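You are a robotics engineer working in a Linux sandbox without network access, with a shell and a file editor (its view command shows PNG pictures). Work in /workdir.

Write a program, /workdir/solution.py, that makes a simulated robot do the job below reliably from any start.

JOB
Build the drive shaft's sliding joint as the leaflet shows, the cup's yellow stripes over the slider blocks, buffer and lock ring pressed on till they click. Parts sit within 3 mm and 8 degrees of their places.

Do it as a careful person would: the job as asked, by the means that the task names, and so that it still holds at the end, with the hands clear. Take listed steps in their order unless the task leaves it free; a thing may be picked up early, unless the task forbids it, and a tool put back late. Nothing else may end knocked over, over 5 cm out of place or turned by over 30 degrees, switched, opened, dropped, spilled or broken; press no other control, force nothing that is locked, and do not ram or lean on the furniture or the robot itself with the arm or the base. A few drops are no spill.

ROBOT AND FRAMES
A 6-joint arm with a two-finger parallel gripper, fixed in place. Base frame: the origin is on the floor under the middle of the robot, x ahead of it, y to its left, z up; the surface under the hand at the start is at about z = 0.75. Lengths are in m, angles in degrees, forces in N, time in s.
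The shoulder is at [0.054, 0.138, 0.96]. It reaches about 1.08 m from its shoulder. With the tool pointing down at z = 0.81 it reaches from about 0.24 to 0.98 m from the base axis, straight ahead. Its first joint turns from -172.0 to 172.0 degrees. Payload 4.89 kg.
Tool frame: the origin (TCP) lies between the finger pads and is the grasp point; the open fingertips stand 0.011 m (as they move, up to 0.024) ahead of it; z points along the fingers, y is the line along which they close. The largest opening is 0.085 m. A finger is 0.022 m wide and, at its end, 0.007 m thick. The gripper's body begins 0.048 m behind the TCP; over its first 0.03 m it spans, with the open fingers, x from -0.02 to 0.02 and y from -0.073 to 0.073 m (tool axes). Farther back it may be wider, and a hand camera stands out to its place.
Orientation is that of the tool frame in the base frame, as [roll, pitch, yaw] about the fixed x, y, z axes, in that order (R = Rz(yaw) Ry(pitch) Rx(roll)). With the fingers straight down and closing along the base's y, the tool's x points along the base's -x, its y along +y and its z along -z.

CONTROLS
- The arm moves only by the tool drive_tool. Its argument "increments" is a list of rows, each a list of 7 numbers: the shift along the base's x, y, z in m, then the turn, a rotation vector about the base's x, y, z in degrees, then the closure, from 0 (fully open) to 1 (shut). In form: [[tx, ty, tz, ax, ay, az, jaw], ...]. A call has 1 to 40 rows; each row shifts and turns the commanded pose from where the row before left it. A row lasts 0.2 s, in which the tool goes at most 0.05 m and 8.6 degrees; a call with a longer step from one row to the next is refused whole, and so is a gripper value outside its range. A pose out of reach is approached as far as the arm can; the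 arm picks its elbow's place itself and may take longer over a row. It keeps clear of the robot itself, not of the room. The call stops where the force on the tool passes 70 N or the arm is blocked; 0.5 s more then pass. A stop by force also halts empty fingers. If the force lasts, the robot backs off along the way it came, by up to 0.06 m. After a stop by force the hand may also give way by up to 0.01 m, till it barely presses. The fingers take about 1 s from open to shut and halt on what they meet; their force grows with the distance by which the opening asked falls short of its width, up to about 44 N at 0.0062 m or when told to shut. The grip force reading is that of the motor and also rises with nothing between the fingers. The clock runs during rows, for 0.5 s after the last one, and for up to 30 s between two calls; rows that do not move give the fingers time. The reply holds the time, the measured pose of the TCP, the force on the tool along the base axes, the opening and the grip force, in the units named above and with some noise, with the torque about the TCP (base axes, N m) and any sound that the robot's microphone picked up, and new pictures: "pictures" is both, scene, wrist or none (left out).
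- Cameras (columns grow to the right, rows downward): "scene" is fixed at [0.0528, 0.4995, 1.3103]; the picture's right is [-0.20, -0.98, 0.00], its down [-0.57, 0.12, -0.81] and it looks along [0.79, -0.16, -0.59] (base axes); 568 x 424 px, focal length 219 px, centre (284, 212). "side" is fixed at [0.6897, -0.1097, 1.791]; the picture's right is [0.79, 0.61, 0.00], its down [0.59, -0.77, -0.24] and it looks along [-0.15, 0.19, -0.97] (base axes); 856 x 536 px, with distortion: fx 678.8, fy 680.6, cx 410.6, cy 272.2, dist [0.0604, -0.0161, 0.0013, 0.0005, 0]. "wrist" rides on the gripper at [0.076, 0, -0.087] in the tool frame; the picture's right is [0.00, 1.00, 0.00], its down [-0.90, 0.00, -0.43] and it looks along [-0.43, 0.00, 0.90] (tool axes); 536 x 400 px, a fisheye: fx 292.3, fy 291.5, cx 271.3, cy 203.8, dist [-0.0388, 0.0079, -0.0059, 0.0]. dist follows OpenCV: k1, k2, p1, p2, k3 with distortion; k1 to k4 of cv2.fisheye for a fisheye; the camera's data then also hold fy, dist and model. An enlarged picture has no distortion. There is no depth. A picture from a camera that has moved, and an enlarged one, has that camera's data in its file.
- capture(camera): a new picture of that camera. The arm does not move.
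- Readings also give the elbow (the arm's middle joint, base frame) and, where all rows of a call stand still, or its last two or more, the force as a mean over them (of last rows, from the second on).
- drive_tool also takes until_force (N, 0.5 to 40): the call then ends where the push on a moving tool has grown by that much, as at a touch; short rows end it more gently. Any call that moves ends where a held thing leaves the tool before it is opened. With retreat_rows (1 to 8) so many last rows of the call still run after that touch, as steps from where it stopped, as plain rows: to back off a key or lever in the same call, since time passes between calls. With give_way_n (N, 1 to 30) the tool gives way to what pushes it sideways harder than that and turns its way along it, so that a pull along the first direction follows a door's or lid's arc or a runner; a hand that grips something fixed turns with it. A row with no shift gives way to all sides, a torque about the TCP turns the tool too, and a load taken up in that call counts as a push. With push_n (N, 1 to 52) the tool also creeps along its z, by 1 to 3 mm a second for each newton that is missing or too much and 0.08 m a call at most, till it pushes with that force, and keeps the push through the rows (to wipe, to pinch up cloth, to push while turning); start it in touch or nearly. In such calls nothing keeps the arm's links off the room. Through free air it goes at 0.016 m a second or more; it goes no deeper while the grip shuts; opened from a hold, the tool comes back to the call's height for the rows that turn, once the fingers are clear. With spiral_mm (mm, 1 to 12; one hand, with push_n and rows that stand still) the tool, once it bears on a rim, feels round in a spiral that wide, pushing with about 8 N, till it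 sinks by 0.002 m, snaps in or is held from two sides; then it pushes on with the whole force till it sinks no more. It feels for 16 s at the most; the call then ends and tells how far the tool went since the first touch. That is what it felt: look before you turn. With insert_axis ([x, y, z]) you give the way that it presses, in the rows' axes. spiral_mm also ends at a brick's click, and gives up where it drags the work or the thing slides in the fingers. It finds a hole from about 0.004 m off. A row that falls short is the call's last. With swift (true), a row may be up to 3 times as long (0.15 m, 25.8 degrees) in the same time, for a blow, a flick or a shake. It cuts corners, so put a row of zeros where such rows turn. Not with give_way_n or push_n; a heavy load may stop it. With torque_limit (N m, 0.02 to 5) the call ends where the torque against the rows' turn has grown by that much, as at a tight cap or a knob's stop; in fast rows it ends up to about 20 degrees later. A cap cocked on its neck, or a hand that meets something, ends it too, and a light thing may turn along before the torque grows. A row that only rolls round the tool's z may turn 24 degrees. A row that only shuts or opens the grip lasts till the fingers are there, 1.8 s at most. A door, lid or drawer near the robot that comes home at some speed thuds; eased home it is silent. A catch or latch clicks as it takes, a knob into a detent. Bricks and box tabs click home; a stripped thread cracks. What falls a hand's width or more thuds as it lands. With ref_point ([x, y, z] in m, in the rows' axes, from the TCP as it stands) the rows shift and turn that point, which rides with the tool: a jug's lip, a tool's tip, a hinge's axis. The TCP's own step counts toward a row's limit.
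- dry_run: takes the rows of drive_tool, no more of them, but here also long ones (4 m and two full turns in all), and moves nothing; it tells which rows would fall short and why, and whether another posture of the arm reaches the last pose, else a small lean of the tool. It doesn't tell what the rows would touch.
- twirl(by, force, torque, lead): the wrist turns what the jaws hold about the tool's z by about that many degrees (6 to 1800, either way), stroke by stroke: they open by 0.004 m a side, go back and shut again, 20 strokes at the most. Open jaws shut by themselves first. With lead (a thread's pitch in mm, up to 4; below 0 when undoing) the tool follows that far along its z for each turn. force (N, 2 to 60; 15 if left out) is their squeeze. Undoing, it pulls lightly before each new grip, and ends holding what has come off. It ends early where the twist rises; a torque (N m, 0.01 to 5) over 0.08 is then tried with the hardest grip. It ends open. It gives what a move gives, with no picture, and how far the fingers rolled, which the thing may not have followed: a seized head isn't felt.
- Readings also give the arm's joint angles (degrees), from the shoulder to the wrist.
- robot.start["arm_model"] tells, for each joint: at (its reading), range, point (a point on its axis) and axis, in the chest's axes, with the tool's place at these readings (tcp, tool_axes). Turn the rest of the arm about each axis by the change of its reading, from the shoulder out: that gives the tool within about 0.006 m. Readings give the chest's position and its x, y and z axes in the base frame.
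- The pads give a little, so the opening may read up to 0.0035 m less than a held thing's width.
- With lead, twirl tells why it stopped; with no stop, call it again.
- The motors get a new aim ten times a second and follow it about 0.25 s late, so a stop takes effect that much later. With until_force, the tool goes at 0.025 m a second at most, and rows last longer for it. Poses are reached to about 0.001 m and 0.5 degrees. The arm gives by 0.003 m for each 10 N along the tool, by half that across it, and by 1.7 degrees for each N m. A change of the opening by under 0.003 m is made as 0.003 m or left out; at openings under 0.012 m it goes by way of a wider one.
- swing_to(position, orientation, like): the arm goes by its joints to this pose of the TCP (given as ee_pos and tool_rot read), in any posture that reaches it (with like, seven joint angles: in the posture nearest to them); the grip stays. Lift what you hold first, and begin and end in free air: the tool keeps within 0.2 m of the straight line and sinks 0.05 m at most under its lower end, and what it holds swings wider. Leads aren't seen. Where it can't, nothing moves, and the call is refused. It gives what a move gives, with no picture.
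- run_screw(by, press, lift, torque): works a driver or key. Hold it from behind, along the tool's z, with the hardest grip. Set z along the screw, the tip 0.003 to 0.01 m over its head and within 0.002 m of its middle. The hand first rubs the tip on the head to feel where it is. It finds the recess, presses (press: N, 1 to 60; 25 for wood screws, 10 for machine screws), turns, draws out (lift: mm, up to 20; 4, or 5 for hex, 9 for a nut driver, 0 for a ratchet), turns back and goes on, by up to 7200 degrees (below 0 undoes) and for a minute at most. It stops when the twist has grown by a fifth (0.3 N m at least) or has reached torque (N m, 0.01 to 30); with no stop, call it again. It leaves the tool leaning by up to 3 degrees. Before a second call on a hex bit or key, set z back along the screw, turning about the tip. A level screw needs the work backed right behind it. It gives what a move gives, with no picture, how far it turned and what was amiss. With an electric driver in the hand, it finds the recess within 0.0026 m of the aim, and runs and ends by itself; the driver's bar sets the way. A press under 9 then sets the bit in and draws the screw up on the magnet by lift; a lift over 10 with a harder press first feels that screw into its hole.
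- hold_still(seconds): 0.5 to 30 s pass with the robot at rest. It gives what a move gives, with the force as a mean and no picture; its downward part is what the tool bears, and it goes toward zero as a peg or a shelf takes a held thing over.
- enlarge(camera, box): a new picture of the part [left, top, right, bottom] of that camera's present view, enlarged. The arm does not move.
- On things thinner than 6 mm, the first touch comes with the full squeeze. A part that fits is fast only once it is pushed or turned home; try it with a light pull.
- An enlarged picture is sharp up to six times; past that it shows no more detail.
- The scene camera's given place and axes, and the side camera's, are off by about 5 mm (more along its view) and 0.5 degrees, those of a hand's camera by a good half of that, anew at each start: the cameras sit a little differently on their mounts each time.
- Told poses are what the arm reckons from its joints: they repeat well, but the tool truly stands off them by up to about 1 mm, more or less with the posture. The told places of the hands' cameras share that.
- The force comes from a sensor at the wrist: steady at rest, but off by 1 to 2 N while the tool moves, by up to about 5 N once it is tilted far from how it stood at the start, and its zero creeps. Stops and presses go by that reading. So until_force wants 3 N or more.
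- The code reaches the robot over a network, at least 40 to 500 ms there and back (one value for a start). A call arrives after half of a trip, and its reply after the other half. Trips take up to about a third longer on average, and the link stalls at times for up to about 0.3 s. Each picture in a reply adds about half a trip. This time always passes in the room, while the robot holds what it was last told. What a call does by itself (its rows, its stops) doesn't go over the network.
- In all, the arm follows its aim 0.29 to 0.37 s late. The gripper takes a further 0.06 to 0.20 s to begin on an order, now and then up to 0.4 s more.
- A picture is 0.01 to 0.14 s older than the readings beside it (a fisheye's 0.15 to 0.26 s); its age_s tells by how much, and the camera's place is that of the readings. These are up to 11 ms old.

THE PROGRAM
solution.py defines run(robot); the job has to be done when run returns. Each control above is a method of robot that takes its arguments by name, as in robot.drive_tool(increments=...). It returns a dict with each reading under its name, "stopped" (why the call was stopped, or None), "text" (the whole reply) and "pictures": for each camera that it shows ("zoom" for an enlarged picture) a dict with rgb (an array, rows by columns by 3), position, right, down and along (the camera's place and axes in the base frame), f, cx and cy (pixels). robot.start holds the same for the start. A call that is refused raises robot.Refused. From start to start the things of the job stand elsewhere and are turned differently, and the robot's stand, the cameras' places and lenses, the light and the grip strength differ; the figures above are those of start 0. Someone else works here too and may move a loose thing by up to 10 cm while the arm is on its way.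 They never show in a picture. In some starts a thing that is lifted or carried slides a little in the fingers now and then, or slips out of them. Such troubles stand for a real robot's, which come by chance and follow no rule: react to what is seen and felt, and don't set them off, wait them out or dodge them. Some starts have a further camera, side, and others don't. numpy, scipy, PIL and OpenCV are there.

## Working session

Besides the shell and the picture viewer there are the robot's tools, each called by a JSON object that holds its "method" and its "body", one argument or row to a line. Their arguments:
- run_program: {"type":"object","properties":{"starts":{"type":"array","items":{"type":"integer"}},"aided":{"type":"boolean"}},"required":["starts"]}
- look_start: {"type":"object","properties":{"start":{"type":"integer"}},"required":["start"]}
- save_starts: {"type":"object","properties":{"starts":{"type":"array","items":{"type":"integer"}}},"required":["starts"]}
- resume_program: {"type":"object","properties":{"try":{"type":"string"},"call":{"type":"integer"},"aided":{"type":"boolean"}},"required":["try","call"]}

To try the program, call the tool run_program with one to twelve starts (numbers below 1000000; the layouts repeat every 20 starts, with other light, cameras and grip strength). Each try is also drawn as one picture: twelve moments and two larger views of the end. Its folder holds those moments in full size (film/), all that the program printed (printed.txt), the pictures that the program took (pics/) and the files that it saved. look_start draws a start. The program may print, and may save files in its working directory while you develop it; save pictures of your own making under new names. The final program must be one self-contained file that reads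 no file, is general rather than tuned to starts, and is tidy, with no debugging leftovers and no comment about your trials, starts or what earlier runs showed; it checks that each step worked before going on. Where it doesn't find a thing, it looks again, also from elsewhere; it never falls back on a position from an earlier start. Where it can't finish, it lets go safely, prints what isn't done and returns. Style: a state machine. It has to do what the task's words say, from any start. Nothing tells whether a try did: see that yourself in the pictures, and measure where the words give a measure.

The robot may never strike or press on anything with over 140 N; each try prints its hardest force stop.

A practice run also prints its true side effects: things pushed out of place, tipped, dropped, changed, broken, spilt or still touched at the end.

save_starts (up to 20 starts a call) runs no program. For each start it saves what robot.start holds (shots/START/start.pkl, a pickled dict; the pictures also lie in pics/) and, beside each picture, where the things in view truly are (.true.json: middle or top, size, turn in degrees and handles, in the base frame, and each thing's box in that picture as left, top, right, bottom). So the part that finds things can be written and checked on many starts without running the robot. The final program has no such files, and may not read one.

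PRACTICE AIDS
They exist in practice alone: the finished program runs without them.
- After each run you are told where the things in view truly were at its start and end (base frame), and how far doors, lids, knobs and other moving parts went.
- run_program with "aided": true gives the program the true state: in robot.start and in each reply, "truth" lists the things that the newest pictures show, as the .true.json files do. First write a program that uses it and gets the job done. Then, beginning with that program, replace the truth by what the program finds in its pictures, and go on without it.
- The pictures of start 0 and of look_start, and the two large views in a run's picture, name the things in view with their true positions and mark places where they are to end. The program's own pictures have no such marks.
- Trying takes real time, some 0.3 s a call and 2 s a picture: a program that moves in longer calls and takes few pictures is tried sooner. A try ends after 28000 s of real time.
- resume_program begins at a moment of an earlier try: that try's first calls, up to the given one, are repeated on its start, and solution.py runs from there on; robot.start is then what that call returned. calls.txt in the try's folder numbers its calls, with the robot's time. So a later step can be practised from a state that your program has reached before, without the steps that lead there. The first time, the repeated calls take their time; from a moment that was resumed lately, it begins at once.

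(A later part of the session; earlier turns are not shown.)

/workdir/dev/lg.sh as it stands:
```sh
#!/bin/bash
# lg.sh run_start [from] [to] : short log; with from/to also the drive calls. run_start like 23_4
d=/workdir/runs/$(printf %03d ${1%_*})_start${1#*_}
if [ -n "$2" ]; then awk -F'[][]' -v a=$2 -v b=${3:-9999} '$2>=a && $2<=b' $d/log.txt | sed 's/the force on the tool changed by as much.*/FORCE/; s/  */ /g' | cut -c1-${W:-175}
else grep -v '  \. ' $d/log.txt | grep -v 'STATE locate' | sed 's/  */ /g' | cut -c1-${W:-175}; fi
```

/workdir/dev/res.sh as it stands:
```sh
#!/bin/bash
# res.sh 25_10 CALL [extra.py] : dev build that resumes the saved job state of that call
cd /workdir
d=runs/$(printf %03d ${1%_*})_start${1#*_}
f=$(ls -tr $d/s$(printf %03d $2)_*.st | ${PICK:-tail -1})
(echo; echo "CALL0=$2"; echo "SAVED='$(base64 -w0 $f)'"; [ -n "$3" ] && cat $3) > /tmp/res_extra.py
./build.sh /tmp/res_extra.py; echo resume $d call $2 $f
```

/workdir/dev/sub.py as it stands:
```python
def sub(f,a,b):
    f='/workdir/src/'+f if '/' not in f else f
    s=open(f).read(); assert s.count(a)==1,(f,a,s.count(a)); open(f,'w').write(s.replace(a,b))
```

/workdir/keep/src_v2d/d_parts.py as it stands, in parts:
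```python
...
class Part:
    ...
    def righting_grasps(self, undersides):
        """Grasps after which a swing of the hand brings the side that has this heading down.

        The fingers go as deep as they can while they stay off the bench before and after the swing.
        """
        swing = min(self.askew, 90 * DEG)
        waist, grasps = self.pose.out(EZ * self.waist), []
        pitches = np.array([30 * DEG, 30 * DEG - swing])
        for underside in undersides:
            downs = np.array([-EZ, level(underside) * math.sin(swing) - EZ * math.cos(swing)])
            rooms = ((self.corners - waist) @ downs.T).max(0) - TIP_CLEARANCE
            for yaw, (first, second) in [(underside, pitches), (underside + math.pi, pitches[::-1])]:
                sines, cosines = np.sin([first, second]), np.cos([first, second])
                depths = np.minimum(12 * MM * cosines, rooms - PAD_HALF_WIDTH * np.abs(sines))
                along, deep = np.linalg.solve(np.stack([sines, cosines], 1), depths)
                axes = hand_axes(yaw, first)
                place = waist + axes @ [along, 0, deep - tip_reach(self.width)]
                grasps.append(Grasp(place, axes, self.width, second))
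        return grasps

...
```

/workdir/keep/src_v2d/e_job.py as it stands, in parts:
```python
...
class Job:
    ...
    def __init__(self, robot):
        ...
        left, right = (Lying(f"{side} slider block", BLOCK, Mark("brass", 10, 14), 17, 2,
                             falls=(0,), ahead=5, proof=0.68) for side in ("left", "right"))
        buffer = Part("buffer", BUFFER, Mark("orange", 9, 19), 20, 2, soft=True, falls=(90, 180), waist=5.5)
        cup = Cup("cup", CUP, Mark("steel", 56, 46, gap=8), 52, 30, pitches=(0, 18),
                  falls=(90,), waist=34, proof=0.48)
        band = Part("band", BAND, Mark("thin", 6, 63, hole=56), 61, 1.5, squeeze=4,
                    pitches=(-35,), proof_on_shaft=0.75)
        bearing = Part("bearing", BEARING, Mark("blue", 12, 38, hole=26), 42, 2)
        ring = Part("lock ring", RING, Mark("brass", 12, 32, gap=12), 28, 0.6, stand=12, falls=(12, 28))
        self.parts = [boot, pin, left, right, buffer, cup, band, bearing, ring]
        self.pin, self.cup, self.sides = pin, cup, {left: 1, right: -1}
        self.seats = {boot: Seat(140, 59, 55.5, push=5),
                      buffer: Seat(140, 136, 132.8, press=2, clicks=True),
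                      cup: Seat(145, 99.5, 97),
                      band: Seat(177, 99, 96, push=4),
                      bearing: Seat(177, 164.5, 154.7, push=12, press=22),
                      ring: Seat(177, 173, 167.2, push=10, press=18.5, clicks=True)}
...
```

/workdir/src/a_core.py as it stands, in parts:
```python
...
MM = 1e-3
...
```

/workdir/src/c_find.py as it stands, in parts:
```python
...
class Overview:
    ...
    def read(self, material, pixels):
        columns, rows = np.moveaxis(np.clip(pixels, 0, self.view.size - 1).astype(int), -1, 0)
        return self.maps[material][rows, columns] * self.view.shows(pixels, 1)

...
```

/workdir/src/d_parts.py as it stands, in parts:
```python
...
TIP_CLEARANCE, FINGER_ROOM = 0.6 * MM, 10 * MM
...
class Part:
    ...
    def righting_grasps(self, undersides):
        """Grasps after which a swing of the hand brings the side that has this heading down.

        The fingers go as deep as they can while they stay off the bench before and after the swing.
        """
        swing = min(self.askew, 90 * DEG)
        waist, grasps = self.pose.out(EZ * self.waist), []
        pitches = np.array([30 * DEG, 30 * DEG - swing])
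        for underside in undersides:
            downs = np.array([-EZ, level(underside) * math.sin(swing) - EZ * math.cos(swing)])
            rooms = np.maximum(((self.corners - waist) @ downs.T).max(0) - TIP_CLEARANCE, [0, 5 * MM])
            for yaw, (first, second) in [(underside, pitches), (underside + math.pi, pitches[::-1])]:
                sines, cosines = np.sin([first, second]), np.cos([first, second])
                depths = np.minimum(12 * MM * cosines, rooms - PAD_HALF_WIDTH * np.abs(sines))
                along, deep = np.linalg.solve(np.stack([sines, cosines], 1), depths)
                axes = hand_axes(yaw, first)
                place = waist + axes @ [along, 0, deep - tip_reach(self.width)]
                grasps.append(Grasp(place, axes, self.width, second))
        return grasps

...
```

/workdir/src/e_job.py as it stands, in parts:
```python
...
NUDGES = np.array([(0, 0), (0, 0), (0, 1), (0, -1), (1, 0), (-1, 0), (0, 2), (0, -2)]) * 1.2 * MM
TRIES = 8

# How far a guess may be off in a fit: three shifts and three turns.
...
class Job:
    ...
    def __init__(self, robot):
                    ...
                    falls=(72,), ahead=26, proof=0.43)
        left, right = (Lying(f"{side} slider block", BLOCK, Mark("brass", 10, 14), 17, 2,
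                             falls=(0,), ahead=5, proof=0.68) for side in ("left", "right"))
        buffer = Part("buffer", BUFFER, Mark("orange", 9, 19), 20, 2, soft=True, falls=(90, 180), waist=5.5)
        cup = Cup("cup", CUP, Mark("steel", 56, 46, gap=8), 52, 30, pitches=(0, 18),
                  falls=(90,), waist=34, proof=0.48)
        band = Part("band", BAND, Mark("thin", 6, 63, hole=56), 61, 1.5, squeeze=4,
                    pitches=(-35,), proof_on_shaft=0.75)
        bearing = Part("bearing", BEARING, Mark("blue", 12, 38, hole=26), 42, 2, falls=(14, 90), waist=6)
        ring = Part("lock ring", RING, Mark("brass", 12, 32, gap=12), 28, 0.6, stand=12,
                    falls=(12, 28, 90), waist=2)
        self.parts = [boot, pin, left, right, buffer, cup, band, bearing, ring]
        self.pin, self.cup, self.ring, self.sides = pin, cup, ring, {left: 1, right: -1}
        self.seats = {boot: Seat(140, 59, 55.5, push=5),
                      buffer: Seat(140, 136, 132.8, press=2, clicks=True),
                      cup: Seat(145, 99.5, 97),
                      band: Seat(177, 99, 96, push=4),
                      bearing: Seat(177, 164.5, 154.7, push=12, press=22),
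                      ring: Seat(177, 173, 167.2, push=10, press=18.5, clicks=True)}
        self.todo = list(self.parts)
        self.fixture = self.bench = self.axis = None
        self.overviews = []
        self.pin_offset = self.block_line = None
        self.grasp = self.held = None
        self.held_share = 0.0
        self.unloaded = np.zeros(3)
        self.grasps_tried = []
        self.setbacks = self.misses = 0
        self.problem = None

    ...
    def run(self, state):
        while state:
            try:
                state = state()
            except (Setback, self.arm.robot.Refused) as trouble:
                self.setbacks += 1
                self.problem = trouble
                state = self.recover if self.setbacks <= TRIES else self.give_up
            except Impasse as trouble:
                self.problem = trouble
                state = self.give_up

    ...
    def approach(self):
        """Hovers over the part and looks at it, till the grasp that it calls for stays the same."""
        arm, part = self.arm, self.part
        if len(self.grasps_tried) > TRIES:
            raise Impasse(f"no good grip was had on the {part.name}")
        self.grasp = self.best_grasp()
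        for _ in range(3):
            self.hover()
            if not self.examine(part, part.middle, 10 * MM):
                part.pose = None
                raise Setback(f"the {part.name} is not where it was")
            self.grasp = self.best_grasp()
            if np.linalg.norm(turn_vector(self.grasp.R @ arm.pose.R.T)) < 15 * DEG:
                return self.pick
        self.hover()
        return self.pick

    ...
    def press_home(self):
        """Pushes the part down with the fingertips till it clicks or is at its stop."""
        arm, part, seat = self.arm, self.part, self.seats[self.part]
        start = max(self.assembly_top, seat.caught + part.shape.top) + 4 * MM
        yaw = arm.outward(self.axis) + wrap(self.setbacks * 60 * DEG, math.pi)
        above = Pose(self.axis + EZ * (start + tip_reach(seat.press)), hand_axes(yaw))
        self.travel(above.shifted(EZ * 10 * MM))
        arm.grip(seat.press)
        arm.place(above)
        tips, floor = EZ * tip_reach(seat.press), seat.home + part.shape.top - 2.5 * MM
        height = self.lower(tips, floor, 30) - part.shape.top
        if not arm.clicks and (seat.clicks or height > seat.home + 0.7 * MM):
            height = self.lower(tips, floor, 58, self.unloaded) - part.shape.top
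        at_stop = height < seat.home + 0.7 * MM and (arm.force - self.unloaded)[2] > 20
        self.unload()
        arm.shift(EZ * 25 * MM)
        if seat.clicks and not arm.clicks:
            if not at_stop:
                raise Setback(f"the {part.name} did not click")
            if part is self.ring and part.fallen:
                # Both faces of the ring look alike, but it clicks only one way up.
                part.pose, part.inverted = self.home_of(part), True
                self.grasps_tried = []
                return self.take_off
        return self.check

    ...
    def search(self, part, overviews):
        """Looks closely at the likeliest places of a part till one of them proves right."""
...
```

```bash
cd /workdir && W=150 dev/lg.sh 42_72 790 840 | grep -E ' fit |STATE|TROUBLE' | awk '/ fit /{ if ($5>0.55) print; next} {print}' | cut -c1-130 | head -50
```

```text
[795] fit o162_ring_exam q 0.75 p [719.1 93.3 766.4] moved [25.5 22.9 2.7] rot [ 5. 4.9 -89.8] err [-8.9, 62.3, -144.6] yaw 96 til
[795] fit o166_ring_exam q 0.75 p [716.8 92.9 770.2] moved [23.3 22.5 2.6] rot [ 5. 4.9 -89.8] err [-11.2, 61.9, -140.8] yaw 96 ti
[795] fit o170_ring_exam q 0.74 p [701.7 92.6 772.8] moved [ 8.1 22.2 1.1] rot [ 5. 4.9 -89.8] err [-26.3, 61.6, -138.2] yaw 96 ti
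[795] fit o174_ring_exam q 0.75 p [696.1 92.2 776.2] moved [ 2.5 21.8 0.5] rot [ 5. 4.9 -89.8] err [-31.9, 61.2, -134.8] yaw 96 ti
[795] STATE approach lock ring t1549 cpu54
[797] TROUBLE Setback the lock ring is not where it was
[797] STATE recover lock ring t1560 cpu58
[800] STATE locate lock ring t1569 cpu59
[806] fit o210_ring_exam q 0.75 p [705.4 93.9 762.6] moved [-11.7 2.6 -1.2] rot [ 2.5 2.5 -89.9] err [-22.6, 62.9, -148.4] yaw 96 
[806] fit o214_ring_exam q 0.75 p [704. 93.7 766.4] moved [-13. 2.4 -1.3] rot [ 2.5 2.5 -89.9] err [-24.0, 62.7, -144.6] yaw 96 ti
[806] fit o218_ring_exam q 0.75 p [705.3 93.4 770.5] moved [-11.7 2.1 -1.2] rot [ 2.5 2.5 -89.9] err [-22.7, 62.4, -140.5] yaw 96 
[806] fit o222_ring_exam q 0.75 p [704. 93.2 774.4] moved [-13. 1.9 -1.4] rot [ 2.5 2.5 -89.9] err [-24.0, 62.2, -136.6] yaw 96 ti
[806] STATE approach lock ring t1586 cpu70
[808] TROUBLE Setback the lock ring is not where it was
[808] STATE recover lock ring t1597 cpu73
[811] STATE locate lock ring t1606 cpu73
[817] fit o258_ring_exam q 0.75 p [700.4 94. 763.4] moved [-3. 2.1 -0.4] rot [ 2.3 2.3 -89.9] err [-27.6, 63.0, -147.6] yaw 96 til
[817] fit o262_ring_exam q 0.75 p [699. 93.8 767.3] moved [-4.4 1.9 -0.5] rot [ 2.3 2.3 -89.9] err [-29.0, 62.8, -143.7] yaw 96 ti
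[817] fit o266_ring_exam q 0.75 p [697.2 93.6 771.1] moved [-6.2 1.7 -0.7] rot [ 2.3 2.3 -89.9] err [-30.8, 62.6, -139.9] yaw 96 t
[817] fit o270_ring_exam q 0.75 p [695.8 93.4 774.9] moved [-7.5 1.5 -0.9] rot [ 2.3 2.3 -89.9] err [-32.2, 62.4, -136.1] yaw 96 t
[817] STATE approach lock ring t1623 cpu84
[819] fit o282_ring_exam q 0.77 p [689.1 84.6 774.3] moved [-7.3 -9.4 2.2] rot [ -8.2 -0. -179.7] err [-38.9, 53.6, -136.7] yaw 96
[819] fit o286_ring_exam q 0.68 p [689.4 88.6 777.3] moved [-11. -5.4 1.6] rot [-0. 5.2 0.1] err [-38.6, 57.6, -133.7] yaw 96 tilt
[819] STATE pick lock ring t1634 cpu87
[826] TROUBLE Setback the fingers missed the lock ring
[826] STATE recover lock ring t1651 cpu87
[829] STATE locate lock ring t1655 cpu88
[835] fit o306_ring_exam q 0.75 p [704.3 93.4 765.5] moved [17.2 10.8 1.7] rot [ 3.4 3.5 -89.9] err [-23.7, 62.4, -145.5] yaw 96 t
[835] fit o310_ring_exam q 0.75 p [704.9 93.1 769.5] moved [17.8 10.5 1.8] rot [ 3.4 3.5 -89.9] err [-23.1, 62.1, -141.5] yaw 96 t
[835] fit o314_ring_exam q 0.75 p [705.9 92.8 773.7] moved [18.8 10.2 1.9] rot [ 3.4 3.5 -89.9] err [-22.1, 61.8, -137.3] yaw 96 t
[835] fit o318_ring_exam q 0.75 p [704. 92.5 777.5] moved [16.8 9.9 1.7] rot [ 3.4 3.5 -89.9] err [-24.0, 61.5, -133.5] yaw 96 til
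[835] STATE approach lock ring t1673 cpu98
[837] TROUBLE Setback the lock ring is not where it was
[837] STATE give_up lock ring t1683 cpu102
```

```bash
cd /workdir && cat > dev/snap.py <<'E'
import glob,re,sys,ast
a=int(sys.argv[1])
for d in sorted(glob.glob('/workdir/runs/*/')):
    if int(d.split('/')[-2].split('_')[0])<a: continue
    try: L=open(d+'log.txt').read().split('\n')
    except OSError: continue
    if not any('STATE finish' in l for l in L): continue
    out=[]
    for i,l in enumerate(L):
        if 'heard' in l and 'snap' in l:
            m=re.search(r'F \[([^\]]*)\]',L[i-1]); out.append(m[1].split()[-1] if m else '?')
    t=[l for l in L if 'TRUTH' in l]
    T=ast.literal_eval(t[-1].split('TRUTH ')[1]) if t else []
    b=[x for x in T if x[0]=='buffer']
    print(d.split('/')[-2],'before snap',out,[(x[0],[x[1][0]-b[0][1][0],x[1][1]-b[0][1][1],x[1][2]],x[3]) for x in T if x[0] in('cup','ring') and b])
E
python3 dev/snap.py 33
```

```text
033_start12 before snap ['25.2', '15.1'] [('cup', [1, 0, 137], 0), ('ring', [1, 0, 169], 0)]
033_start13 before snap ['26.', '30.9'] [('cup', [0, 1, 137], 0), ('ring', [0, 1, 169], 0)]
033_start15 before snap ['23.6', '23.3'] [('cup', [0, 1, 137], 0), ('ring', [0, 1, 169], 0)]
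033_start17 before snap ['14.8', '14.8'] [('cup', [0, 0, 137], 0), ('ring', [0, 0, 169], 0)]
033_start18 before snap ['15.9', '28.6'] [('cup', [0, 0, 137], 0), ('ring', [0, 0, 169], 0)]
033_start19 before snap ['16.3', '39.6'] [('cup', [0, -1, 137], 0), ('ring', [0, -1, 169], 0)]
033_start2 before snap ['20.2', '28.7'] [('cup', [0, 1, 137], 0), ('ring', [0, 1, 169], 0)]
033_start8 before snap ['15.6', '29.'] [('cup', [0, 0, 137], 0), ('ring', [0, 0, 169], 0)]
034_start0 before snap ['10.1', '30.4'] [('cup', [0, -1, 137], 0), ('ring', [0, -1, 169], 0)]
034_start1 before snap ['15.8', '16.'] [('cup', [0, 0, 137], 0), ('ring', [0, 0, 169], 0)]
034_start11 before snap ['16.9', '28.8'] [('cup', [0, 0, 137], 0), ('ring', [0, 0, 169], 0)]
034_start14 before snap ['16.', '16.2'] [('cup', [0, 0, 137], 0), ('ring', [0, 0, 169], 0)]
034_start15 before snap ['23.', '23.'] [('cup', [0, 1, 137], 0), ('ring', [0, 1, 169], 0)]
034_start16 before snap ['15.6', '31.'] [('cup', [1, 0, 136], 0), ('ring', [1, 0, 168], 0)]
034_start17 before snap ['14.2', '14.5'] [('cup', [1, 0, 137], 0), ('ring', [1, 0, 169], 0)]
034_start3 before snap ['10.', '23.3'] [('cup', [0, -1, 137], 0), ('ring', [0, -1, 169], 0)]
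034_start4 before snap ['23.6', '16.1'] [('cup', [0, 1, 138], 0), ('ring', [0, 1, 170], 0)]
034_start5 before snap ['20.', '25.9'] [('cup', [-1, 0, 137], 0), ('ring', [-1, 0, 169], 0)]
035_start22 before snap ['21.3', '26.4'] [('cup', [-2, 0, 137], 0), ('ring', [-2, 0, 169], 0)]
035_start33 before snap ['21.6', '20.8'] [('cup', [0, 1, 136], 0), ('ring', [0, 1, 168], 0)]
035_start6 before snap ['22.9', '16.4'] [('cup', [0, 0, 137], 0), ('ring', [0, 0, 169], 0)]
035_start7 before snap ['22.6', '16.5'] [('cup', [0, 1, 136], 0), ('ring', [0, 1, 168], 0)]
035_start9 before snap ['24.3', '32.5'] [('cup', [0, -1, 137], 0), ('ring', [0, -1, 169], 0)]
037_start28 before snap ['15.2', '32.2'] [('cup', [0, 1, 137], 0), ('ring', [0, 1, 169], 0)]
037_start40 before snap ['23.8', '17.6'] [('cup', [0, 0, 137], 0), ('ring', [0, 0, 169], 0)]
037_start43 before snap ['16.9', '23.2'] [('cup', [0, 0, 137], 0), ('ring', [0, 0, 169], 0)]
037_start44 before snap ['9.4', '23.2'] [('cup', [0, 0, 137], 0), ('ring', [0, 0, 169], 0)]
037_start45 before snap ['20.3', '14.5'] [('cup', [-1, 0, 137], 0), ('ring', [-1, 0, 169], 0)]
037_start46 before snap ['23.2', '30.4'] [('cup', [0, 0, 137], 0), ('ring', [0, 0, 169], 0)]
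037_start47 before snap ['8.9', '16.'] [('cup', [0, 0, 137], 0), ('ring', [0, 0, 169], 0)]
037_start49 before snap ['9.7', '24.2'] [('cup', [0, -1, 137], 0), ('ring', [0, -1, 169], 0)]
037_start50 before snap ['23.4', '32.1'] [('cup', [0, 0, 137], 0), ('ring', [0, 0, 169], 0)]
037_start51 before snap ['24.8', '24.'] [('cup', [0, 0, 136], 0), ('ring', [0, 0, 168], 0)]
037_start52 before snap ['25.', '20.6'] [('cup', [0, -1, 137], 0), ('ring', [0, -1, 169], 0)]
038_start64 before snap ['16.3', '30.5'] [('cup', [0, 0, 137], 0)]
038_start65 before snap ['14.5', '27.3'] [('cup', [0, 0, 137], 0), ('ring', [0, 0, 169], 0)]
038_start70 before snap ['16.5', '31.7'] [('cup', [0, 0, 137], 0), ('ring', [0, 0, 169], 0)]
039_start66 before snap ['17.'] [('cup', [0, 0, 137], 0), ('ring', [0, 0, 169], 0)]
040_start62 before snap ['21.4'] [('cup', [-1, 1, 137], 0), ('ring', [-1, 1, 169], 0)]
```

```bash
cd /workdir && cat > /tmp/ed.py <<'E'
exec(open('/workdir/dev/sub.py').read())
sub('d_parts.py','''            rooms = np.maximum(((self.corners - waist) @ downs.T).max(0) - TIP_CLEARANCE, [0, 5 * MM])
''','''            rooms = ((self.corners - waist) @ downs.T).max(0) - TIP_CLEARANCE
''')
sub('e_job.py','''42, 2, falls=(14, 90), waist=6)''','''42, 2)''')
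sub('e_job.py','''28, 0.6, stand=12,
                    falls=(12, 28, 90), waist=2)''','''28, 0.6, stand=12, falls=(12, 28))''')
sub('e_job.py','''                self.grasps_tried = []
                return self.take_off''','''                return self.take_off''')
sub('e_job.py','floor, 58, self.unloaded','floor, 52, self.unloaded')
sub('e_job.py','TRIES = 8\n','MOST_SETBACKS, MOST_GRASPS = 8, 12\n')
sub('e_job.py','self.setbacks <= TRIES','self.setbacks <= MOST_SETBACKS')
sub('e_job.py','len(self.grasps_tried) > TRIES','len(self.grasps_tried) >= MOST_GRASPS')
E
python3 /tmp/ed.py && dev/res.sh 38_72 666
```

```text
resume runs/038_start72 call 666 runs/038_start72/s666_locate.st
```

{"method": "resume_program", "body": {
  "try": "038_start72",
  "call": 666,
  "aided": true
}}

```text
start 72: the program ran to its end; ended at 1767 s after 234 calls; force stops 8, the hardest at 103 N; side effects: none; picture: runs/043_start72/film.png
truly, at the start (base frame, m): rubber boot middle [0.546, 0.06, 0.775], turned 97.0 degrees; cross pin middle [0.68, 0.307, 0.765], turned -89.0 degrees; slider block middle [0.852, 0.292, 0.758], turned 75.0 degrees; slider block middle [0.816, 0.141, 0.758], turned -83.0 degrees; striped drive cup middle [0.737, 0.174, 0.79], turned -103.0 degrees; boot band middle [0.639, -0.028, 0.754], turned -85.0 degrees; stub bearing middle [0.859, 0.06, 0.756], turned -154.0 degrees; end buffer middle [0.861, 0.173, 0.756], turned 81.0 degrees; lock ring middle [0.785, -0.25, 0.764], turned -90.0 degrees
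truly, at the end (base frame, m): rubber boot middle [0.73, 0.03, 0.83], turned 86.0 degrees; striped drive cup middle [0.73, 0.029, 0.887], turned -93.0 degrees; boot band middle [0.73, 0.03, 0.851], turned -74.0 degrees; stub bearing middle [0.73, 0.029, 0.912], turned 114.0 degrees; drive shaft leaflet middle [1.019, 0.03, 0.883], turned -90.0 degrees
Stopped: the arm was stopped: stopped in row 30: the force on the tool passed its limit at 98 N (the readings are from after the stop); the commanded pose is now the measured one. Not fitted: lock ring.
```

```bash
cd /workdir && W=185 dev/lg.sh 43_72 667 999 | grep -v ' fit .*exam' | grep -v 'shift<place' | sed 's/stops so far: [0-9]*, the hardest at [0-9]* N//' | grep -E 'STATE (pick|set_down|seat|give|press|check|look_|take)|TROUBLE|set_down|grip<pick|limit|find|thud' | head -100
```

```text
[673] STATE pick lock ring t1275 cpu5
[679] . grip<pick [ 13.6 -79.3 29.7] [179.8, 40.0, -90.6] F [ 2.4 -0. 1.8] w28.1 g34 
[679] STATE set_down lock ring t1288 cpu5
[680] . follow<travel<set_down [ -60.9 -132. 38.5] [179.7, 18.2, 179.7] F [ 0.9 -0.5 1. ] w28.1 g33 
[681] . rest<advance<set_down [ -61. -131.9 38.5] [179.7, 18.2, 179.7] F [ 0.9 -0.5 1.1] w28.1 g34 
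[682] . feel<advance<set_down [ -60.4 -132.4 26.7] [179.7, 18.2, 179.7] F [ 0.8 -0.5 1.8] w28.1 g34 !! stopped in row 9: FORCE
[683] . shift<advance<set_down [ -60.4 -132.5 26.7] [179.8, 18.3, 179.7] F [ 0.8 -0.3 3.9] w28.1 g34 
[684] . shift<advance<set_down [ -60.4 -132.5 26.6] [179.9, 18.3, 179.7] F [-0.2 0.3 8.3] w28.1 g34 
[685] . shift<unload<let_go<set_down [ -60.9 -132.1 26.6] [179.8, 18.3, 179.7] F [ 1.9 -1.4 4. ] w28.1 g34 
[686] . grip<let_go<set_down [ -61. -132.1 26.2] [179.8, 18.3, 179.7] F [ 1.1 -0.9 1.9] w36.3 g0 
[687] . shift<back_off<let_go<set_down [ -61. -131.8 76.1] [179.8, 18.3, 179.7] F [ 0.5 -0.6 0.7] w36.3 g0 
[693] STATE pick lock ring t1318 cpu7
[700] . grip<pick [ -60.7 -131.7 23.7] [-180.0, 0.1, 169.8] F [ 0.8 -0.8 0.7] w27.7 g34 
[701] STATE seat_part lock ring t1329 cpu8
[711] STATE press_home lock ring t1350 cpu8
[735] STATE take_off lock ring t1393 cpu8
[736] STATE pick lock ring t1397 cpu8
[743] . grip<pick [ 0.8 -0.5 193.4] [-179.8, 18.4, -169.8] F [1.1 0.7 2. ] w28.1 g32 !! 
[743] STATE set_down lock ring t1410 cpu8
[744] . follow<travel<set_down [-131.5 -11.4 37.6] [-179.6, 18.3, -179.7] F [ 0.9 -1.2 1.2] w28.1 g32 !! 
[745] . rest<advance<set_down [-131.5 -11.4 37.6] [-179.6, 18.3, -179.7] F [ 0.8 -1.2 1.3] w28.1 g32 !! 
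[746] . feel<advance<set_down [-131.1 -11.5 26.2] [-179.6, 18.3, -179.7] F [ 1. -1.1 1.7] w28.1 g32 !!  | stopped in row 8: FORCE
[747] . shift<advance<set_down [-131. -11.5 26.1] [-179.6, 18.3, -179.7] F [ 0.9 -1. 3.9] w28.1 g32 !! 
[748] . shift<advance<set_down [-131. -11.5 26. ] [-179.7, 18.3, -179.7] F [ 0.2 -0.7 8.7] w28.1 g32 !! 
[749] . shift<unload<let_go<set_down [-131.1 -11.5 26.1] [-179.6, 18.3, -179.7] F [ 0.9 -0.9 2.2] w28.1 g32 !! 
[750] . grip<let_go<set_down [-131.1 -11.4 26.1] [-179.6, 18.3, -179.7] F [ 0.9 -0.8 1.4] w37.0 g0 !! 
[751] . shift<back_off<let_go<set_down [-131.5 -11.2 75.3] [-179.6, 18.3, -179.7] F [ 0.6 -0.6 1.1] w37.0 g0 !! 
[757] STATE pick lock ring t1441 cpu10
[766] . grip<pick [-137.1 -9. 26.1] [-179.4, 32.1, 150.4] F [ 0.4 -0.7 1.4] w27.7 g34 !! 
[766] STATE set_down lock ring t1455 cpu11
[767] . follow<travel<set_down [-200.1 -47.9 54. ] [179.3, -70.5, 34.9] F [3.8 0.6 3. ] w27.7 g34 !! out of reach, approached as far as the arm can: row 29 (row 29: the arm would meet t
[768] . rest<advance<set_down [-200.2 -47.8 54.1] [179.4, -70.4, 34.9] F [3.8 0.6 3.1] w27.7 g34 !! 
[769] . feel<advance<set_down [-200.2 -47.8 52.9] [179.4, -70.4, 34.9] F [3.8 0.6 2.9] w27.7 g34 !! 
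[770] . shift<advance<set_down [-200.2 -47.8 52.9] [179.4, -70.4, 34.9] F [3.6 0.5 3.1] w27.7 g34 !! 
[771] . feel<advance<set_down [-200.2 -47.8 52.9] [179.4, -70.4, 34.9] F [3.8 0. 3.1] w27.7 g34 !! 
[772] . shift<advance<set_down [-200.2 -47.8 52.9] [179.4, -70.4, 34.9] F [3.6 0.5 3.1] w27.7 g34 !! 
[773] . feel<advance<set_down [-200.2 -47.8 52.9] [179.4, -70.4, 34.9] F [3.6 0.4 3.1] w27.7 g34 !! 
[774] . shift<advance<set_down [-200.2 -47.8 52.9] [179.4, -70.4, 34.9] F [3.6 0.5 3.1] w27.7 g34 !! 
[775] . feel<advance<set_down [-200.2 -47.8 52.9] [179.4, -70.4, 34.9] F [3.6 0.3 3.3] w27.7 g34 !! 
[776] . shift<advance<set_down [-200.2 -47.8 52.9] [179.4, -70.4, 34.9] F [3.6 0.4 3.1] w27.7 g34 !! 
[777] . feel<advance<set_down [-200.2 -47.8 52.9] [179.4, -70.4, 34.9] F [3.8 0.5 3. ] w27.7 g34 !! 
[778] . shift<advance<set_down [-200.2 -47.8 52.9] [179.4, -70.4, 34.9] F [3.6 0.5 3.1] w27.7 g34 !! 
[779] . feel<advance<set_down [-200.2 -47.8 52.9] [179.4, -70.4, 34.9] F [3.3 0.8 3.5] w27.7 g34 !! 
[780] . shift<advance<set_down [-200.2 -47.8 52.9] [179.4, -70.4, 34.9] F [3.6 0.5 3.2] w27.7 g34 !! 
[781] . feel<advance<set_down [-200.2 -47.8 52.9] [179.4, -70.4, 34.9] F [3.8 0.8 3.1] w27.7 g34 !! 
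[782] . shift<advance<set_down [-200.2 -47.8 52.9] [179.4, -70.4, 34.9] F [3.6 0.5 3.2] w27.7 g34 !! 
[783] . feel<advance<set_down [-200.2 -47.8 52.9] [179.4, -70.4, 34.9] F [3.5 0.2 3.1] w27.7 g34 !! 
[784] . shift<advance<set_down [-200.2 -47.8 52.9] [179.4, -70.4, 34.9] F [3.6 0.5 3.2] w27.7 g34 !! 
[785] . feel<advance<set_down [-200.2 -47.8 52.9] [179.4, -70.4, 34.9] F [3.5 0.3 3.2] w27.7 g34 !! 
[786] . shift<advance<set_down [-200.2 -47.8 52.9] [179.4, -70.4, 34.9] F [3.5 0.5 3.1] w27.7 g34 !! 
[787] . feel<advance<set_down [-200.2 -47.8 52.9] [179.4, -70.4, 34.9] F [3.9 0.3 3.2] w27.7 g34 !! 
[788] . shift<advance<set_down [-200.2 -47.8 52.9] [179.4, -70.4, 34.9] F [3.6 0.4 3.1] w27.7 g34 !! 
[789] . feel<advance<set_down [-200.2 -47.8 52.9] [179.4, -70.4, 34.9] F [3.9 0.2 3.1] w27.7 g34 !! 
[790] . shift<advance<set_down [-200.2 -47.8 52.9] [179.4, -70.4, 34.9] F [3.6 0.4 3.2] w27.7 g35 !! 
[791] . feel<advance<set_down [-200.2 -47.8 52.9] [179.4, -70.4, 34.9] F [3.4 0.5 3.2] w27.7 g34 !! 
[792] . shift<advance<set_down [-200.2 -47.8 52.9] [179.4, -70.4, 34.9] F [3.6 0.5 3.2] w27.7 g34 !! 
[793] . feel<advance<set_down [-200.2 -47.8 52.9] [179.4, -70.4, 34.9] F [3.5 0.7 3.3] w27.7 g34 !! 
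[794] . shift<advance<set_down [-200.2 -47.8 52.9] [179.4, -70.4, 34.9] F [3.6 0.5 3.2] w27.7 g35 !! 
[795] . feel<advance<set_down [-200.2 -47.8 52.9] [179.4, -70.4, 34.9] F [3.6 0.5 3.1] w27.7 g34 !! 
[796] . shift<advance<set_down [-200.2 -47.8 52.9] [179.4, -70.4, 34.9] F [3.6 0.4 3.2] w27.7 g34 !! 
[797] . feel<advance<set_down [-200.2 -47.8 52.9] [179.4, -70.4, 34.9] F [3.7 0.4 3.2] w27.7 g34 !! 
[798] . shift<advance<set_down [-200.2 -47.8 52.9] [179.4, -70.4, 34.9] F [3.6 0.4 3.2] w27.7 g34 !! 
[799] . feel<advance<set_down [-200.2 -47.8 52.9] [179.4, -70.4, 34.9] F [3.5 0.2 3.2] w27.7 g33 !! 
[800] . shift<advance<set_down [-200.2 -47.8 52.9] [179.4, -70.4, 34.9] F [3.6 0.4 3.2] w27.7 g34 !! 
[801] . feel<advance<set_down [-200.2 -47.8 52.9] [179.4, -70.4, 34.9] F [3.8 0.4 3.1] w27.7 g33 !! 
[802] . shift<advance<set_down [-200.2 -47.8 52.9] [179.4, -70.4, 34.9] F [3.5 0.4 3.2] w27.7 g34 !! 
[803] . feel<advance<set_down [-200.2 -47.8 52.9] [179.4, -70.4, 34.9] F [3.3 0.6 3.2] w27.7 g33 !! 
[804] . shift<advance<set_down [-200.2 -47.8 52.9] [179.4, -70.4, 34.9] F [3.5 0.4 3.1] w27.7 g34 !! 
[805] . feel<advance<set_down [-200.2 -47.8 52.9] [179.4, -70.4, 34.9] F [3.4 0.3 2.9] w27.7 g34 !! 
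[806] . shift<advance<set_down [-200.2 -47.8 52.9] [179.4, -70.4, 34.9] F [3.5 0.4 3.1] w27.7 g33 !! 
[807] . feel<advance<set_down [-200.2 -47.8 52.9] [179.4, -70.4, 34.9] F [3.5 0.5 3.4] w27.7 g34 !! 
[808] . shift<advance<set_down [-200.2 -47.8 52.9] [179.4, -70.4, 34.9] F [3.5 0.4 3.1] w27.7 g34 !! 
[809] . feel<advance<set_down [-200.2 -47.8 52.9] [179.4, -70.4, 34.9] F [3.7 0.2 3.2] w27.7 g34 !! 
[810] . shift<advance<set_down [-200.2 -47.8 52.9] [179.4, -70.4, 34.9] F [3.5 0.4 3.1] w27.7 g34 !! 
[811] . feel<advance<set_down [-200.2 -47.8 52.9] [179.4, -70.4, 34.9] F [3.5 0.8 3.6] w27.7 g34 !! 
[812] . shift<advance<set_down [-200.2 -47.8 52.9] [179.4, -70.4, 34.9] F [3.6 0.4 3.1] w27.7 g34 !! 
[813] . feel<advance<set_down [-200.2 -47.8 52.9] [179.4, -70.4, 34.9] F [4. 0.7 3.4] w27.7 g34 !! 
[814] . shift<advance<set_down [-200.2 -47.8 52.9] [179.4, -70.4, 34.9] F [3.6 0.5 3.1] w27.7 g34 !! 
[815] . feel<advance<set_down [-200.2 -47.8 52.9] [179.4, -70.4, 34.9] F [3.3 0.7 2.9] w27.7 g34 !! 
[816] . shift<advance<set_down [-200.2 -47.8 52.9] [179.4, -70.4, 34.9] F [3.5 0.5 3.1] w27.7 g34 !! 
[817] . feel<advance<set_down [-200.2 -47.8 52.9] [179.4, -70.4, 34.9] F [3.8 0.2 3.1] w27.7 g34 !! 
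[818] . shift<advance<set_down [-200.2 -47.8 52.9] [179.4, -70.4, 34.9] F [3.5 0.5 3.1] w27.7 g34 !! 
[819] . feel<advance<set_down [-200.2 -47.8 52.9] [179.4, -70.4, 34.9] F [3.5 0.8 3.2] w27.7 g33 !! 
[820] . shift<advance<set_down [-200.2 -47.8 52.9] [179.4, -70.4, 34.9] F [3.5 0.5 3.1] w27.7 g34 !! 
[821] . feel<advance<set_down [-200.2 -47.8 52.9] [179.4, -70.4, 34.9] F [3.6 0.9 3. ] w27.7 g34 !! 
[822] . shift<advance<set_down [-200.2 -47.8 52.9] [179.4, -70.4, 34.9] F [3.5 0.5 3.2] w27.7 g34 !! 
[823] . feel<advance<set_down [-200.2 -47.8 52.9] [179.4, -70.4, 34.9] F [3.6 0.5 3.3] w27.7 g34 !! 
[824] . shift<advance<set_down [-200.2 -47.8 52.9] [179.4, -70.4, 34.9] F [3.5 0.5 3.1] w27.7 g34 !! 
[825] . feel<advance<set_down [-200.2 -47.8 52.9] [179.4, -70.4, 34.9] F [3. 0.5 3.1] w27.7 g33 !! 
[826] . shift<advance<set_down [-200.2 -47.8 52.9] [179.4, -70.4, 34.9] F [3.5 0.5 3.1] w27.7 g34 !! 
[827] . feel<advance<set_down [-200.2 -47.8 52.9] [179.4, -70.4, 34.9] F [3.5 0.5 3.2] w27.7 g34 !! 
[828] . shift<advance<set_down [-200.2 -47.8 52.9] [179.4, -70.4, 34.9] F [3.5 0.5 3.1] w27.7 g34 !! 
[829] . feel<advance<set_down [-200.2 -47.8 52.9] [179.4, -70.4, 34.9] F [3.7 0.5 3.1] w27.7 g34 !! 
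[830] . shift<advance<set_down [-200.2 -47.8 52.9] [179.4, -70.4, 34.9] F [3.4 0.5 3.1] w27.7 g33 !! 
[831] . feel<advance<set_down [-200.2 -47.8 52.9] [179.4, -70.4, 34.9] F [3.1 0.6 3.3] w27.7 g34 !! 
[832] . shift<advance<set_down [-200.2 -47.8 52.9] [179.4, -70.4, 34.9] F [3.4 0.5 3.1] w27.7 g34 !! 
[833] . feel<advance<set_down [-200.2 -47.8 52.9] [179.4, -70.4, 34.9] F [3.4 0.2 2.9] w27.7 g34 !! 
[834] . shift<advance<set_down [-200.2 -47.8 52.9] [179.4, -70.4, 34.9] F [3.4 0.5 3.1] w27.7 g34 !! 
[835] . feel<advance<set_down [-200.2 -47.8 52.9] [179.4, -70.4, 34.9] F [3.1 0.8 3.1] w27.7 g34 !! 
[836] . shift<advance<set_down [-200.2 -47.8 52.9] [179.4, -70.4, 34.9] F [3.5 0.5 3.1] w27.7 g34 !! 
```

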